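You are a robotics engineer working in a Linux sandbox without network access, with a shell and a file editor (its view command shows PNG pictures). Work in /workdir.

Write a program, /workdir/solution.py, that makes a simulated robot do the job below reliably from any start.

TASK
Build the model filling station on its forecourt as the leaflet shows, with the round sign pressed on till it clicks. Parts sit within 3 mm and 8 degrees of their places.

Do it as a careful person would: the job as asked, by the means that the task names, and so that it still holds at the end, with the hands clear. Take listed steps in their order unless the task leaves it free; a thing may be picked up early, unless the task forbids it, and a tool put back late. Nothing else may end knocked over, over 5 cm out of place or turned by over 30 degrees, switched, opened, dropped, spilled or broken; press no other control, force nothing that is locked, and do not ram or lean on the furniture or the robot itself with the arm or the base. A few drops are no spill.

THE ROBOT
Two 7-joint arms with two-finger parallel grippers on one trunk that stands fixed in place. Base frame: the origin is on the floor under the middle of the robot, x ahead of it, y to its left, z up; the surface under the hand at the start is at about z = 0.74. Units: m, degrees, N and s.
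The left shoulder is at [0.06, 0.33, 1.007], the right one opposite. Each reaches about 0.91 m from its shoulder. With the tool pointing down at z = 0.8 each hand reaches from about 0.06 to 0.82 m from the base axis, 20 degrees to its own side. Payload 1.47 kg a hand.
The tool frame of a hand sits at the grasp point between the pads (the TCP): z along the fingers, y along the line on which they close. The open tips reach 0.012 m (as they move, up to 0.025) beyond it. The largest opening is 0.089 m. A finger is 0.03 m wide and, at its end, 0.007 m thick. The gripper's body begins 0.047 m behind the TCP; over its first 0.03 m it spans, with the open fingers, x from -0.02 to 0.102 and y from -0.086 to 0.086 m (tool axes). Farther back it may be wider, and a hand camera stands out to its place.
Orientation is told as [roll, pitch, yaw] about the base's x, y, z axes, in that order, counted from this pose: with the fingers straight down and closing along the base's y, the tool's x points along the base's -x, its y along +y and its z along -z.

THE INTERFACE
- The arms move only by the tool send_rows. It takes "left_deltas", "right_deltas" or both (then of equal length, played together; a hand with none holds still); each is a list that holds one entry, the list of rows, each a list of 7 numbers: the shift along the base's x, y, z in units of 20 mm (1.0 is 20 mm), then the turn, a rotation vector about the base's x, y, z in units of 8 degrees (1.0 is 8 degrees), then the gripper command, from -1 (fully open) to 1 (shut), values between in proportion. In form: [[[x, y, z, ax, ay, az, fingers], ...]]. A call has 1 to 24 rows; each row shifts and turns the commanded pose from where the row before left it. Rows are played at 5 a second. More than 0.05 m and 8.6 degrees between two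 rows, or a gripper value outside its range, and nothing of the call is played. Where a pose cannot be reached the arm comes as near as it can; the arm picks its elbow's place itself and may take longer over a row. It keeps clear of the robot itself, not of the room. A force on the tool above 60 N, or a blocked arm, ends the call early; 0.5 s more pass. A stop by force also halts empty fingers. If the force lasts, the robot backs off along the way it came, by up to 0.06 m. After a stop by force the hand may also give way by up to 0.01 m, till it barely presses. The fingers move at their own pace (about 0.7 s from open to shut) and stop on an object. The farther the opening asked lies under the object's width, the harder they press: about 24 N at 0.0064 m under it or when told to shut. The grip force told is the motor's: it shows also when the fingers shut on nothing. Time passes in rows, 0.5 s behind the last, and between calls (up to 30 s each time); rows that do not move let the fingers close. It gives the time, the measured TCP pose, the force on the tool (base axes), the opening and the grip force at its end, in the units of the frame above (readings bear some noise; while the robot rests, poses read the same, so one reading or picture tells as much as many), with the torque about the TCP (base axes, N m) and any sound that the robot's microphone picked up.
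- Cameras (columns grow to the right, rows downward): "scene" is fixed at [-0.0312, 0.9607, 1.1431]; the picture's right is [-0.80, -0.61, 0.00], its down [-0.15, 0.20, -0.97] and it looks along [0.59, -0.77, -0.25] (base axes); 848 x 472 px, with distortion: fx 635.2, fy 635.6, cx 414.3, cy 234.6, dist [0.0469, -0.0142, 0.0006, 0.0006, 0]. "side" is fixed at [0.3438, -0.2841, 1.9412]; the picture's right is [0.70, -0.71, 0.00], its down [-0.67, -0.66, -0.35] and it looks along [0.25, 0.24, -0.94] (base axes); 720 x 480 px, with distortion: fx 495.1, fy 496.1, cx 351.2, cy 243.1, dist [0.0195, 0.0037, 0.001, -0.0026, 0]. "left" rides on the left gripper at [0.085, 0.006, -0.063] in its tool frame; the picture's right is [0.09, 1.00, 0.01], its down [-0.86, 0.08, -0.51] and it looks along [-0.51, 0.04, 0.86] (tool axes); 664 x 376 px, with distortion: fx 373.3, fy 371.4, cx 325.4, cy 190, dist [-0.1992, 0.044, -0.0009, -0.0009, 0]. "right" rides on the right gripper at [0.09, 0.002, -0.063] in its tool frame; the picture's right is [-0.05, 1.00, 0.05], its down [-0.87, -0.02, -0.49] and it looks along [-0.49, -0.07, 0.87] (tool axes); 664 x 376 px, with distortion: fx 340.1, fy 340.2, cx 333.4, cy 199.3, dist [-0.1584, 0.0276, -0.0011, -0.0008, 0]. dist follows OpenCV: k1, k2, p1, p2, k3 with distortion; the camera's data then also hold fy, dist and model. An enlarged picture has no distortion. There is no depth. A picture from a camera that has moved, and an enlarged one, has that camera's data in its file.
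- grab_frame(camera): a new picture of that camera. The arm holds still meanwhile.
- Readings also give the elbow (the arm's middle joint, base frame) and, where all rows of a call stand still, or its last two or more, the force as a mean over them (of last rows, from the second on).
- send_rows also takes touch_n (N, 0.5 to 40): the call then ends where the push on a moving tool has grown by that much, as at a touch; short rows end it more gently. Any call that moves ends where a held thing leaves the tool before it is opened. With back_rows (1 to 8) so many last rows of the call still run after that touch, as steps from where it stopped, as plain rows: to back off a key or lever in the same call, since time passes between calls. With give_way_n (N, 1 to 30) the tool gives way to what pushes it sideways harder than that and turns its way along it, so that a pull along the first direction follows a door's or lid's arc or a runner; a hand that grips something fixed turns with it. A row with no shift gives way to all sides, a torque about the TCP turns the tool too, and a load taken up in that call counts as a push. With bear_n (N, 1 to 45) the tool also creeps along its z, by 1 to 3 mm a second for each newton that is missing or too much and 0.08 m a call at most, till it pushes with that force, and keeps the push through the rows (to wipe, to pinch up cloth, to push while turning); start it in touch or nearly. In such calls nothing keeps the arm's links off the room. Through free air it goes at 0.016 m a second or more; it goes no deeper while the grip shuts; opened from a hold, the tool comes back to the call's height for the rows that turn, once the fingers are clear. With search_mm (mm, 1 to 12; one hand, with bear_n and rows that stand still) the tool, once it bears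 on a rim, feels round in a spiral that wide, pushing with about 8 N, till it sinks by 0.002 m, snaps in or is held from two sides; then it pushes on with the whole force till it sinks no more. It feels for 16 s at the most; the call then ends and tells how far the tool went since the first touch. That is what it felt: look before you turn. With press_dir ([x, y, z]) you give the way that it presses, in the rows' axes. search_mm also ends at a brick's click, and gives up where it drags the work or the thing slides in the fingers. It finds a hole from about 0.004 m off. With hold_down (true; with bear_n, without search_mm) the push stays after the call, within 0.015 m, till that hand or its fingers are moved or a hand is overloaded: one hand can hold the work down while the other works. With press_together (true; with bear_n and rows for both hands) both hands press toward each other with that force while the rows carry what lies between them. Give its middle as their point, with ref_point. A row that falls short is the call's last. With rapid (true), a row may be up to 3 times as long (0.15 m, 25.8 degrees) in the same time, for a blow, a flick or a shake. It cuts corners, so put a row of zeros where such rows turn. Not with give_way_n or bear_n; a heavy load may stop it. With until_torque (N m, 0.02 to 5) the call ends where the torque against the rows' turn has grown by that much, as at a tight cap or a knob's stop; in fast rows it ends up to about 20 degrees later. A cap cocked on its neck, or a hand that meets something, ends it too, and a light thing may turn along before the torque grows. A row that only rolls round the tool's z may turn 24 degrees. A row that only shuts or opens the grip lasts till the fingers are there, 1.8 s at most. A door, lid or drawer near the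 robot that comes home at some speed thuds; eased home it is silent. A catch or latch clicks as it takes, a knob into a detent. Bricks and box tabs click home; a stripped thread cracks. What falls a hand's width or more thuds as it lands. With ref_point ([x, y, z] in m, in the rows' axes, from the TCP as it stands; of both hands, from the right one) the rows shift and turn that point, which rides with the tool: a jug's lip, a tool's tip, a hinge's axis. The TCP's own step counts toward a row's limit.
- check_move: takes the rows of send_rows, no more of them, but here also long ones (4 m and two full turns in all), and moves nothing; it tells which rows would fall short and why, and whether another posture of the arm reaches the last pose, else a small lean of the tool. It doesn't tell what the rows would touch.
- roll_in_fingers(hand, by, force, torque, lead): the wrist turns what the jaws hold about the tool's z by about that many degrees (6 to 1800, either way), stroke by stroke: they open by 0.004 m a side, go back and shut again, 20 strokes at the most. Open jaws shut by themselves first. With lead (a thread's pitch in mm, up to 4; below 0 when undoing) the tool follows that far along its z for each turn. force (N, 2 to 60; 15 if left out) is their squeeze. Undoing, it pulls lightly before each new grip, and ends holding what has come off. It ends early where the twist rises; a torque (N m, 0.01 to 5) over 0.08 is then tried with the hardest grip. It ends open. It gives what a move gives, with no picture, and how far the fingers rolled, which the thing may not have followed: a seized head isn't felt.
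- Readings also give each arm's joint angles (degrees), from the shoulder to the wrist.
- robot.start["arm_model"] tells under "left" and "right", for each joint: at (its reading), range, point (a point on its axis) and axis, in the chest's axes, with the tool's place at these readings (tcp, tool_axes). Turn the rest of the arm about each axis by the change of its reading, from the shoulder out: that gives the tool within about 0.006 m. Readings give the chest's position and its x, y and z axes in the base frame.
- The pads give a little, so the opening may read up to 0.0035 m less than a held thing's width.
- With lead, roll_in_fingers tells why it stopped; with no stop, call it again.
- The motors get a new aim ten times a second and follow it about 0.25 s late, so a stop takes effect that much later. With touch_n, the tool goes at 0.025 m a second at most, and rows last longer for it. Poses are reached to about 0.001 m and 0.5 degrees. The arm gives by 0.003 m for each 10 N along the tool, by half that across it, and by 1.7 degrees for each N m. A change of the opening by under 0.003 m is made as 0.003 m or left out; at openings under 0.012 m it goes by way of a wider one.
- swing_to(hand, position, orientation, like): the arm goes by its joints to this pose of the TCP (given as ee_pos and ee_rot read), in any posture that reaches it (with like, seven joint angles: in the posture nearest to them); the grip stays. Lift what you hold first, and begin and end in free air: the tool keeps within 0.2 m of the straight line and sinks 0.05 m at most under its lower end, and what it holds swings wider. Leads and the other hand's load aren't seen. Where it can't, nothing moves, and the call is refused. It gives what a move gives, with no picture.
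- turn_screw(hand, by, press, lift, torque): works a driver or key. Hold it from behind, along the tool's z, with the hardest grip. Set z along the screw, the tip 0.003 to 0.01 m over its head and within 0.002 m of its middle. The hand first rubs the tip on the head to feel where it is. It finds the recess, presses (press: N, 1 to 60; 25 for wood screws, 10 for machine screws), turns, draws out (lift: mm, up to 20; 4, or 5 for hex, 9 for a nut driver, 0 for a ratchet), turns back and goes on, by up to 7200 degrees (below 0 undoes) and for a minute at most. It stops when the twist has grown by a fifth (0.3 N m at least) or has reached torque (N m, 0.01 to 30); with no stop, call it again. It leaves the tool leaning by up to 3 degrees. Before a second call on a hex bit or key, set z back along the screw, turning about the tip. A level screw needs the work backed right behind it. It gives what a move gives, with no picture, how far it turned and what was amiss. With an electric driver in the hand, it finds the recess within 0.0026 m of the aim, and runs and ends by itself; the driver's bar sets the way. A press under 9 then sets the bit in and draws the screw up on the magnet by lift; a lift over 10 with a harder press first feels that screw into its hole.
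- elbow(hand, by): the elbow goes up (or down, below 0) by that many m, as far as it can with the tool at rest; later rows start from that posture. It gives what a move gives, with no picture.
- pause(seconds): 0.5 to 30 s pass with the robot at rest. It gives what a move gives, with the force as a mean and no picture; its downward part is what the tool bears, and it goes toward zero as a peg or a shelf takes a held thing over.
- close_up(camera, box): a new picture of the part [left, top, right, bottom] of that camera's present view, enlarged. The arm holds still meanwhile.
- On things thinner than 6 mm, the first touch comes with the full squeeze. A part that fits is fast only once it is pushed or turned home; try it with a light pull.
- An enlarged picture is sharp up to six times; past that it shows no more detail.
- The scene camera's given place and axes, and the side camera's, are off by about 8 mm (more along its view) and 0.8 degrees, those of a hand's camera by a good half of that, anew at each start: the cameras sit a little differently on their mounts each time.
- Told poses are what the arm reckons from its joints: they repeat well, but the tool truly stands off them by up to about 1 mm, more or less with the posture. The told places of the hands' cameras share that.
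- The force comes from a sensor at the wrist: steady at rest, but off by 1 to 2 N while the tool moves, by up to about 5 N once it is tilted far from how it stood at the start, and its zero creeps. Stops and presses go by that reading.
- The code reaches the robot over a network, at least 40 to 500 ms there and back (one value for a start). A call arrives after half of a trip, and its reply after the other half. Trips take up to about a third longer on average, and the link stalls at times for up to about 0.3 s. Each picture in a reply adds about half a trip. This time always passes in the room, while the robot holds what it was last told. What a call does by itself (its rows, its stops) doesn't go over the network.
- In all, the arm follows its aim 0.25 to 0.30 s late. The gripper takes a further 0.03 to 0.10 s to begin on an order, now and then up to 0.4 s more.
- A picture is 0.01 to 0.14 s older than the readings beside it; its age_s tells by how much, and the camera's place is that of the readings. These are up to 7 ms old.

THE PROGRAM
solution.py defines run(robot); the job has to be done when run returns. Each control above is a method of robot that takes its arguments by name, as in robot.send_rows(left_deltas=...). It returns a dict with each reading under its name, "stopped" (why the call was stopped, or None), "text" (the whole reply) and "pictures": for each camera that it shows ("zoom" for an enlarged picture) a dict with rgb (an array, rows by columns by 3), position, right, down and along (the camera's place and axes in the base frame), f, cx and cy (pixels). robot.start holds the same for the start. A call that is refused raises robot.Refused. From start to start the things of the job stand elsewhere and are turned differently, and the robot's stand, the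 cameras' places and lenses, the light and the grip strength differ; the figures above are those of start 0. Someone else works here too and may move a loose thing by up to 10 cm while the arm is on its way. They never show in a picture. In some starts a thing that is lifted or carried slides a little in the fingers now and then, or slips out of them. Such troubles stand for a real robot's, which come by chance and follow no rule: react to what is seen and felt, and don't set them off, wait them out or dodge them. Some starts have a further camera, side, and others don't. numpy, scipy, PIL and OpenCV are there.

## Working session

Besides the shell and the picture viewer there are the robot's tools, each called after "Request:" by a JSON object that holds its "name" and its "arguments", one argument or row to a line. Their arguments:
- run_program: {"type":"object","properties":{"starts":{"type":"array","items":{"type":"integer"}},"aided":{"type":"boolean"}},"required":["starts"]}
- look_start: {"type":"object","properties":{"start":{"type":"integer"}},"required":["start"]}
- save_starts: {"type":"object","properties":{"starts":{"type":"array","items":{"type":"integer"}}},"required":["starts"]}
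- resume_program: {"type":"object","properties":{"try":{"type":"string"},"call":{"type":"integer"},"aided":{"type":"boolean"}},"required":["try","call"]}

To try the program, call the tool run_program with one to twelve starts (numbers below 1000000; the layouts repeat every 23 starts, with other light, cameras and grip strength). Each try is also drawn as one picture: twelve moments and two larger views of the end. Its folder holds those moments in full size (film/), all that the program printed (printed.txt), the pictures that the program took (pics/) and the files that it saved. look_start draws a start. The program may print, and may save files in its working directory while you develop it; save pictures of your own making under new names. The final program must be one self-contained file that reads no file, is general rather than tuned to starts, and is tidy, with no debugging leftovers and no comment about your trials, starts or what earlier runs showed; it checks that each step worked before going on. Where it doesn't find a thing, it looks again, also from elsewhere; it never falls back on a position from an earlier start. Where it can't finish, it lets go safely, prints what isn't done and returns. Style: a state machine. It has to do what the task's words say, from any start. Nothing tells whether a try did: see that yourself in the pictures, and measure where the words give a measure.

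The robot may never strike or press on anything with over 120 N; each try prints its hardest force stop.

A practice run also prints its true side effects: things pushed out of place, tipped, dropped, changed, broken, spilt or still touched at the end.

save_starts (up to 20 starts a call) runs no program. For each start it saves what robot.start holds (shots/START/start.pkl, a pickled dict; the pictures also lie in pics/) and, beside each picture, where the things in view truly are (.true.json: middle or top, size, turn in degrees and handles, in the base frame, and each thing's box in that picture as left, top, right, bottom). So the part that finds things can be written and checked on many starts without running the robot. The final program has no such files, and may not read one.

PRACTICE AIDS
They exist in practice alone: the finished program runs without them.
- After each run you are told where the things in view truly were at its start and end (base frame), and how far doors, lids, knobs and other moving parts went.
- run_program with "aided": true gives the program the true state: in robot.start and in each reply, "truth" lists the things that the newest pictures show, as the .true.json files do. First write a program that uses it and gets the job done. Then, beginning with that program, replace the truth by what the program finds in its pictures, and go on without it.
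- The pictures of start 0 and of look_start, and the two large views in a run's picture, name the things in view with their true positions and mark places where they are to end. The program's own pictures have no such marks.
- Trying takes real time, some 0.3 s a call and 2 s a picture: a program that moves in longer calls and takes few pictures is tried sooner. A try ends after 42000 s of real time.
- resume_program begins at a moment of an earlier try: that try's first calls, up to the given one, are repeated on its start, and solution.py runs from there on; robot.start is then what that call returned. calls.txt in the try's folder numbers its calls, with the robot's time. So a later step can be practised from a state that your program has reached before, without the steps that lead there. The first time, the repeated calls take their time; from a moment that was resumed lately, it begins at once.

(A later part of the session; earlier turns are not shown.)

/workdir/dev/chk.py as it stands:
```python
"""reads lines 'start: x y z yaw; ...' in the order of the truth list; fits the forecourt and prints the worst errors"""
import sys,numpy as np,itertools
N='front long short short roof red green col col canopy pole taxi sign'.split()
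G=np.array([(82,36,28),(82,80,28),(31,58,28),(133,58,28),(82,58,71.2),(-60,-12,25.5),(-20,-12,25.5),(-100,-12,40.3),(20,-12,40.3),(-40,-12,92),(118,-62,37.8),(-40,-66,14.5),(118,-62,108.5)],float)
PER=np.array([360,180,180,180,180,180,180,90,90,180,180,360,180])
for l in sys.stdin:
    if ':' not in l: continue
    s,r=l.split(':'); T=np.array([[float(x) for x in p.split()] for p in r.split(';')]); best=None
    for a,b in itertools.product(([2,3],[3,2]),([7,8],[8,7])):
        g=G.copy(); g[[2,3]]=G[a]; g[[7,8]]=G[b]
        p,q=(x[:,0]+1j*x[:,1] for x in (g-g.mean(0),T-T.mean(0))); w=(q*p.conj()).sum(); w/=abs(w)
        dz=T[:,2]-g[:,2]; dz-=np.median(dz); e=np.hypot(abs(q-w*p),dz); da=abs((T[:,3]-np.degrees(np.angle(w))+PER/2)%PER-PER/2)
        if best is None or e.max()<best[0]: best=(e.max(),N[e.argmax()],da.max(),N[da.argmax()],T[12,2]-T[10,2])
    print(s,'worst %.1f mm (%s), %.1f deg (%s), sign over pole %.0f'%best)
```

Request:
{"name": "run_program", "arguments": {
  "starts": [1083,1084,1085,1086,1087]
}}

```text
start 1083: the program ran to its end; ended at 1321 s after 691 calls; force stops 0; side effects: none; picture: runs/077_start1083/film.png
truly, at the start (base frame, m): shop front middle [0.843, 0.241, 0.789], turned 82.0 degrees; long shop wall middle [0.739, 0.256, 0.789], turned 82.0 degrees; short shop wall middle [0.796, 0.288, 0.789], turned 172.0 degrees; short shop wall middle [0.759, 0.209, 0.789], turned 162.0 degrees; shop roof middle [0.664, 0.282, 0.76], turned 89.0 degrees; red fuel pump middle [0.647, -0.265, 0.78], turned 63.0 degrees; green fuel pump middle [0.663, -0.235, 0.78], turned -177.0 degrees; canopy column middle [0.768, -0.196, 0.801], turned -117.0 degrees; canopy column middle [0.733, -0.281, 0.801], turned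 92.0 degrees; station canopy middle [0.466, -0.241, 0.755], turned -153.0 degrees; sign pole middle [0.73, -0.333, 0.801], turned 93.0 degrees; model taxi middle [0.58, 0.331, 0.768], turned 44.0 degrees; round sign middle [0.61, -0.3, 0.757], turned -158.0 degrees
truly, at the end (base frame, m): shop front middle [0.676, -0.084, 0.795], turned -98.0 degrees; long shop wall middle [0.719, -0.09, 0.795], turned 82.0 degrees; short shop wall middle [0.705, -0.036, 0.795], turned 82.0 degrees; short shop wall middle [0.691, -0.137, 0.795], turned 82.0 degrees; shop roof middle [0.697, -0.087, 0.838], turned 82.0 degrees; red fuel pump middle [0.648, 0.064, 0.792], turned -98.0 degrees; green fuel pump middle [0.642, 0.024, 0.792], turned 82.0 degrees; canopy column middle [0.637, -0.015, 0.807], turned -8.0 degrees; canopy column middle [0.654, 0.104, 0.807], turned -98.0 degrees; station canopy middle [0.646, 0.044, 0.859], turned -98.0 degrees; sign pole middle [0.574, -0.106, 0.805], turned 82.0 degrees; model taxi middle [0.593, 0.052, 0.782], turned -98.0 degrees; round sign middle [0.574, -0.106, 0.876], turned 83.0 degrees
The filling station is built.

start 1084: the program ran to its end; ended at 1222 s after 612 calls; force stops 0; side effects: none; picture: runs/077_start1084/film.png
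truly, at the start (base frame, m): shop front middle [0.779, 0.364, 0.788], turned -85.0 degrees; long shop wall middle [0.674, 0.355, 0.788], turned -85.0 degrees; short shop wall middle [0.7, 0.398, 0.788], turned 177.0 degrees; short shop wall middle [0.705, 0.307, 0.788], turned 174.0 degrees; shop roof middle [0.611, 0.343, 0.759], turned -98.0 degrees; red fuel pump middle [0.721, -0.193, 0.779], turned -86.0 degrees; green fuel pump middle [0.7, -0.094, 0.779], turned -99.0 degrees; canopy column middle [0.792, -0.12, 0.8], turned -16.0 degrees; canopy column middle [0.797, -0.147, 0.8], turned 97.0 degrees; station canopy middle [0.631, -0.252, 0.756], turned -52.0 degrees; sign pole middle [0.83, -0.194, 0.8], turned 106.0 degrees; model taxi middle [0.474, 0.333, 0.762], turned 51.0 degrees; round sign middle [0.661, -0.126, 0.756], turned 2.0 degrees; plaster forecourt middle [0.648, 0.089, 0.76], turned -85.0 degrees; blue project board middle [0.678, 0.092, 0.752], turned -85.0 degrees
truly, at the end (base frame, m): shop front middle [0.691, 0.01, 0.794], turned -85.0 degrees; long shop wall middle [0.735, 0.014, 0.794], turned 95.0 degrees; short shop wall middle [0.717, -0.039, 0.794], turned -85.0 degrees; short shop wall middle [0.709, 0.063, 0.794], turned -85.0 degrees; shop roof middle [0.713, 0.012, 0.837], turned 95.0 degrees; red fuel pump middle [0.63, 0.148, 0.791], turned -85.0 degrees; green fuel pump middle [0.634, 0.108, 0.791], turned -85.0 degrees; canopy column middle [0.626, 0.187, 0.806], turned -85.0 degrees; canopy column middle [0.638, 0.067, 0.806], turned -175.0 degrees; station canopy middle [0.632, 0.128, 0.858], turned 95.0 degrees; sign pole middle [0.597, -0.035, 0.804], turned 95.0 degrees; model taxi middle [0.579, 0.122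, 0.78], turned -85.0 degrees; round sign middle [0.597, -0.035, 0.874], turned 96.0 degrees
The filling station is built.

start 1085: the program ran to its end; ended at 1392 s after 731 calls; force stops 0; side effects: none; picture: runs/077_start1085/film.png
truly, at the start (base frame, m): shop front middle [0.588, -0.257, 0.779], turned -103.0 degrees; long shop wall middle [0.486, -0.233, 0.779], turned -103.0 degrees; short shop wall middle [0.554, -0.286, 0.779], turned 5.0 degrees; short shop wall middle [0.566, -0.197, 0.779], turned -24.0 degrees; shop roof middle [0.681, -0.367, 0.751], turned 79.0 degrees; red fuel pump middle [0.686, 0.245, 0.771], turned -105.0 degrees; green fuel pump middle [0.684, 0.206, 0.771], turned -163.0 degrees; canopy column middle [0.624, 0.227, 0.792], turned -14.0 degrees; canopy column middle [0.596, 0.26, 0.792], turned -166.0 degrees; station canopy middle [0.843, 0.276, 0.747], turned 11.0 degrees; sign pole middle [0.642, 0.327, 0.791], turned -101.0 degrees; model taxi middle [0.849, -0.268, 0.75], turned 53.0 degrees; round sign middle [0.685, 0.3, 0.748], turned -80.0 degrees; club t-shirt middle [0.4, 0.021, 0.77], its own corners (two of the hem, then the upper outer ends) [[0.424, 0.099, 0.735], [0.423, 0.017, 0.735], [0.301, 0.025, 0.736], [0.479, 0.064, 0.738]], the middle of its top edge [0.328, -0.058, 0.735], 17% lying open; model filling station leaflet middle [0.501, 0.407, 0.866], turned 77.0 degrees; blue project board middle [0.667, -0.007, 0.743], turned 77.0 degrees
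truly, at the end (base frame, m): shop front middle [0.679, 0.076, 0.785], turned 77.0 degrees; long shop wall middle [0.636, 0.086, 0.785], turned 77.0 degrees; short shop wall middle [0.669, 0.13, 0.785], turned 77.0 degrees; short shop wall middle [0.646, 0.031, 0.785], turned 77.0 degrees; shop roof middle [0.658, 0.081, 0.829], turned 77.0 degrees; red fuel pump middle [0.694, -0.074, 0.783], turned -103.0 degrees; green fuel pump middle [0.703, -0.035, 0.783], turned 77.0 degrees; canopy column middle [0.685, -0.113, 0.798], turned -13.0 degrees; canopy column middle [0.712, 0.004, 0.798], turned 77.0 degrees; station canopy middle [0.699, -0.054, 0.849], turned -103.0 degrees; sign pole middle [0.783, 0.088, 0.795], turned -103.0 degrees; model taxi middle [0.752, -0.067, 0.772], turned 77.0 degrees; round sign middle [0.783, 0.088, 0.866], turned 77.0 degrees; model filling station leaflet middle [0.501, 0.407, 0.866], turned 77.0 degrees
bring: stopped (left hand): the held thing left the tool; the commanded pose is now the measured one
take: the short wall is not between the fingers
The filling station is built.

start 1086: the program ran to its end; ended at 1171 s after 639 calls; force stops 0; side effects: none; picture: runs/077_start1086/film.png
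truly, at the start (base frame, m): shop front middle [0.67, 0.26, 0.79], turned 97.0 degrees; long shop wall middle [0.774, 0.272, 0.79], turned 97.0 degrees; short shop wall middle [0.717, 0.306, 0.79], turned -173.0 degrees; short shop wall middle [0.727, 0.226, 0.79], turned -173.0 degrees; shop roof middle [0.584, 0.227, 0.762], turned -45.0 degrees; red fuel pump middle [0.738, -0.281, 0.782], turned -89.0 degrees; green fuel pump middle [0.706, -0.189, 0.782], turned 21.0 degrees; canopy column middle [0.801, -0.178, 0.803], turned 7.0 degrees; canopy column middle [0.805, -0.257, 0.803], turned 81.0 degrees; station canopy middle [0.6, -0.276, 0.758], turned 82.0 degrees; sign pole middle [0.833, -0.307, 0.802], turned 93.0 degrees; model taxi middle [0.462, 0.193, 0.765], turned 121.0 degrees; round sign middle [0.701, -0.256, 0.759], turned 161.0 degrees
truly, at the end (base frame, m): shop front middle [0.697, -0.084, 0.796], turned -83.0 degrees; long shop wall middle [0.741, -0.078, 0.796], turned 97.0 degrees; short shop wall middle [0.725, -0.131, 0.796], turned -83.0 degrees; short shop wall middle [0.713, -0.03, 0.796], turned -83.0 degrees; shop roof middle [0.718, -0.081, 0.84], turned 97.0 degrees; red fuel pump middle [0.632, 0.052, 0.794], turned -83.0 degrees; green fuel pump middle [0.637, 0.012, 0.794], turned 97.0 degrees; canopy column middle [0.642, -0.028, 0.809], turned 96.0 degrees; canopy column middle [0.627, 0.092, 0.809], turned -173.0 degrees; station canopy middle [0.634, 0.032, 0.86], turned 97.0 degrees; sign pole middle [0.603, -0.131, 0.806], turned 97.0 degrees; model taxi middle [0.581, 0.025, 0.783], turned -83.0 degrees; round sign middle [0.603, -0.131, 0.877], turned 97.0 degrees
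The filling station is built.

start 1087: the program ran to its end; ended at 1258 s after 604 calls; force stops 0; side effects: none; picture: runs/077_start1087/film.png
truly, at the start (base frame, m): shop front middle [0.748, 0.318, 0.796], turned 87.0 degrees; long shop wall middle [0.65, 0.323, 0.796], turned 91.0 degrees; short shop wall middle [0.687, 0.371, 0.796], turned -167.0 degrees; short shop wall middle [0.702, 0.295, 0.796], turned 169.0 degrees; shop roof middle [0.592, 0.306, 0.767], turned -98.0 degrees; red fuel pump middle [0.683, -0.197, 0.787], turned -2.0 degrees; green fuel pump middle [0.689, -0.151, 0.787], turned -25.0 degrees; canopy column middle [0.781, -0.153, 0.808], turned -75.0 degrees; canopy column middle [0.806, -0.193, 0.808], turned 93.0 degrees; station canopy middle [0.569, -0.218, 0.764], turned 120.0 degrees; sign pole middle [0.786, -0.237, 0.808], turned 80.0 degrees; model taxi middle [0.424, 0.284, 0.767], turned 70.0 degrees; round sign middle [0.686, -0.272, 0.764], turned -85.0 degrees
truly, at the end (base frame, m): shop front middle [0.682, -0.02, 0.802], turned -85.0 degrees; long shop wall middle [0.726, -0.016, 0.802], turned -85.0 degrees; short shop wall middle [0.709, -0.069, 0.802], turned 95.0 degrees; short shop wall middle [0.7, 0.033, 0.802], turned 95.0 degrees; shop roof middle [0.703, -0.018, 0.845], turned 95.0 degrees; red fuel pump middle [0.622, 0.118, 0.799], turned -85.0 degrees; green fuel pump middle [0.626, 0.078, 0.799], turned 95.0 degrees; canopy column middle [0.619, 0.158, 0.814], turned -85.0 degrees; canopy column middle [0.629, 0.038, 0.814], turned -175.0 degrees; station canopy middle [0.624, 0.098, 0.866], turned 95.0 degrees; sign pole middle [0.588, -0.064, 0.812], turned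 95.0 degrees; model taxi middle [0.57, 0.093, 0.788], turned -85.0 degrees; round sign middle [0.588, -0.064, 0.882], turned 95.0 degrees
The filling station is built.
```

```bash
cd /workdir && python3 dev/chk.py <<'EOF'
1083: 676 -84 795 -98; 719 -90 795 82; 705 -36 795 82; 691 -137 795 82; 697 -87 838 82; 648 64 792 -98; 642 24 792 82; 637 -15 807 -8; 654 104 807 -98; 646 44 859 -98; 574 -106 805 82; 593 52 782 -98; 574 -106 876 83
1084: 691 10 794 -85; 735 14 794 95; 717 -39 794 -85; 709 63 794 -85; 713 12 837 95; 630 148 791 -85; 634 108 791 -85; 626 187 806 -85; 638 67 806 -175; 632 128 858 95; 597 -35 804 95; 579 122 780 -85; 597 -35 874 96
1085: 679 76 785 77; 636 86 785 77; 669 130 785 77; 646 31 785 77; 658 81 829 77; 694 -74 783 -103; 703 -35 783 77; 685 -113 798 -13; 712 4 798 77; 699 -54 849 -103; 783 88 795 -103; 752 -67 772 77; 783 88 866 77
1086: 697 -84 796 -83; 741 -78 796 97; 725 -131 796 -83; 713 -30 796 -83; 718 -81 840 97; 632 52 794 -83; 637 12 794 97; 642 -28 809 96; 627 92 809 -173; 634 32 860 97; 603 -131 806 97; 581 25 783 -83; 603 -131 877 97
1087: 682 -20 802 -85; 726 -16 802 -85; 709 -69 802 95; 700 33 802 95; 703 -18 845 95; 622 118 799 -85; 626 78 799 95; 619 158 814 -85; 629 38 814 -175; 624 98 866 95; 588 -64 812 95; 570 93 788 -85; 588 -64 882 95
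EOF
cmp solution.py tmp/solution_final_076.py && cmp solution.py runs/077_start1087/solution.py && echo same; grep -n "#" solution.py | grep -iE "start [0-9]|run |trial|debug|todo|earlier" 
```

```text
1083 worst 1.1 mm (taxi), 1.1 deg (sign), sign over pole 71
1084 worst 0.9 mm (red), 0.7 deg (sign), sign over pole 70
1085 worst 1.0 mm (taxi), 0.0 deg (front), sign over pole 71
1086 worst 0.8 mm (long), 0.9 deg (col), sign over pole 71
1087 worst 1.1 mm (roof), 0.1 deg (front), sign over pole 70
same
```

View /workdir/runs/077_start1085/film.png

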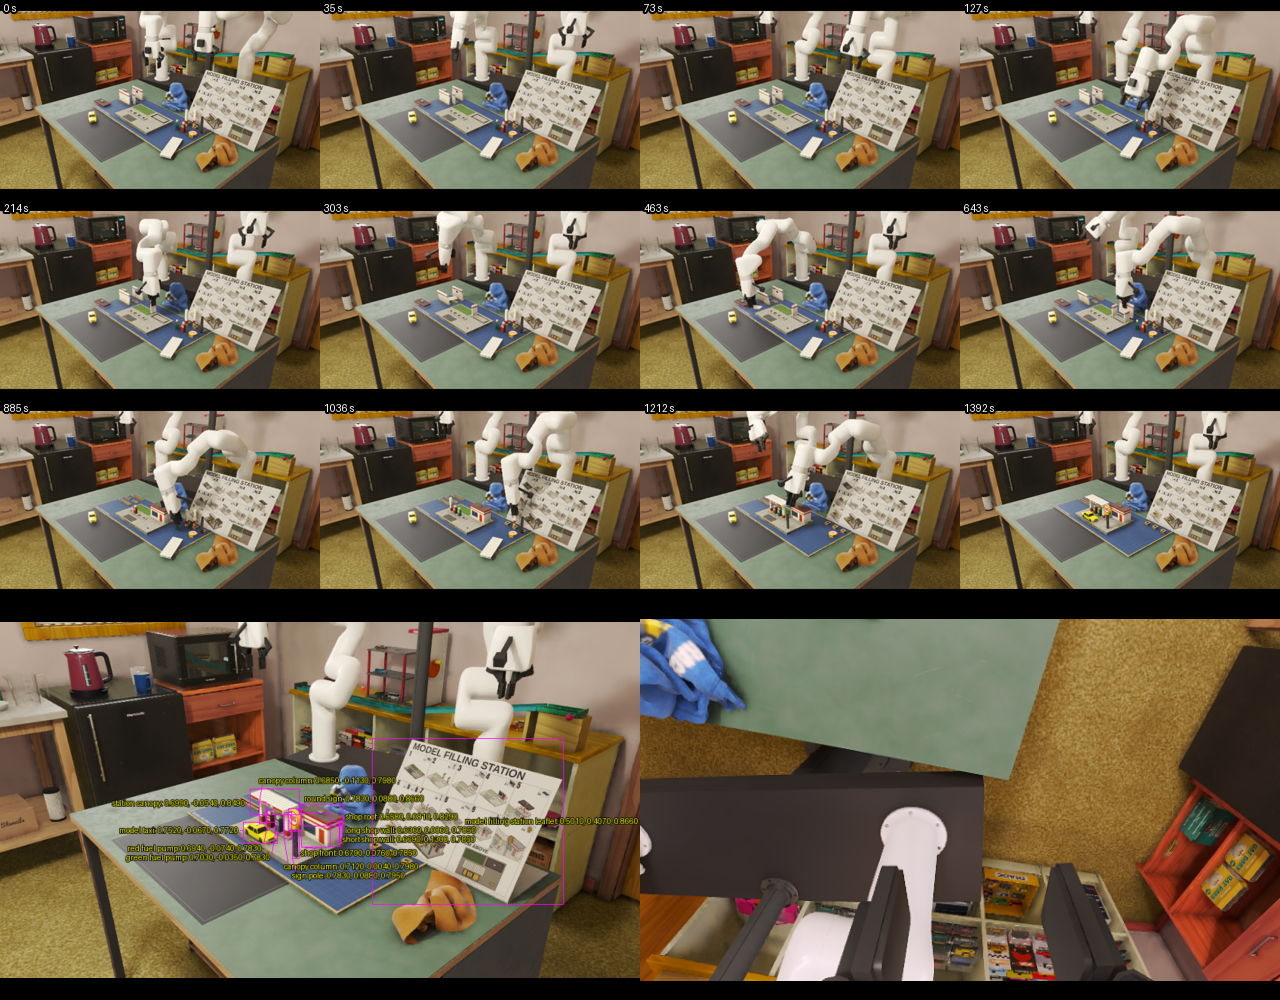

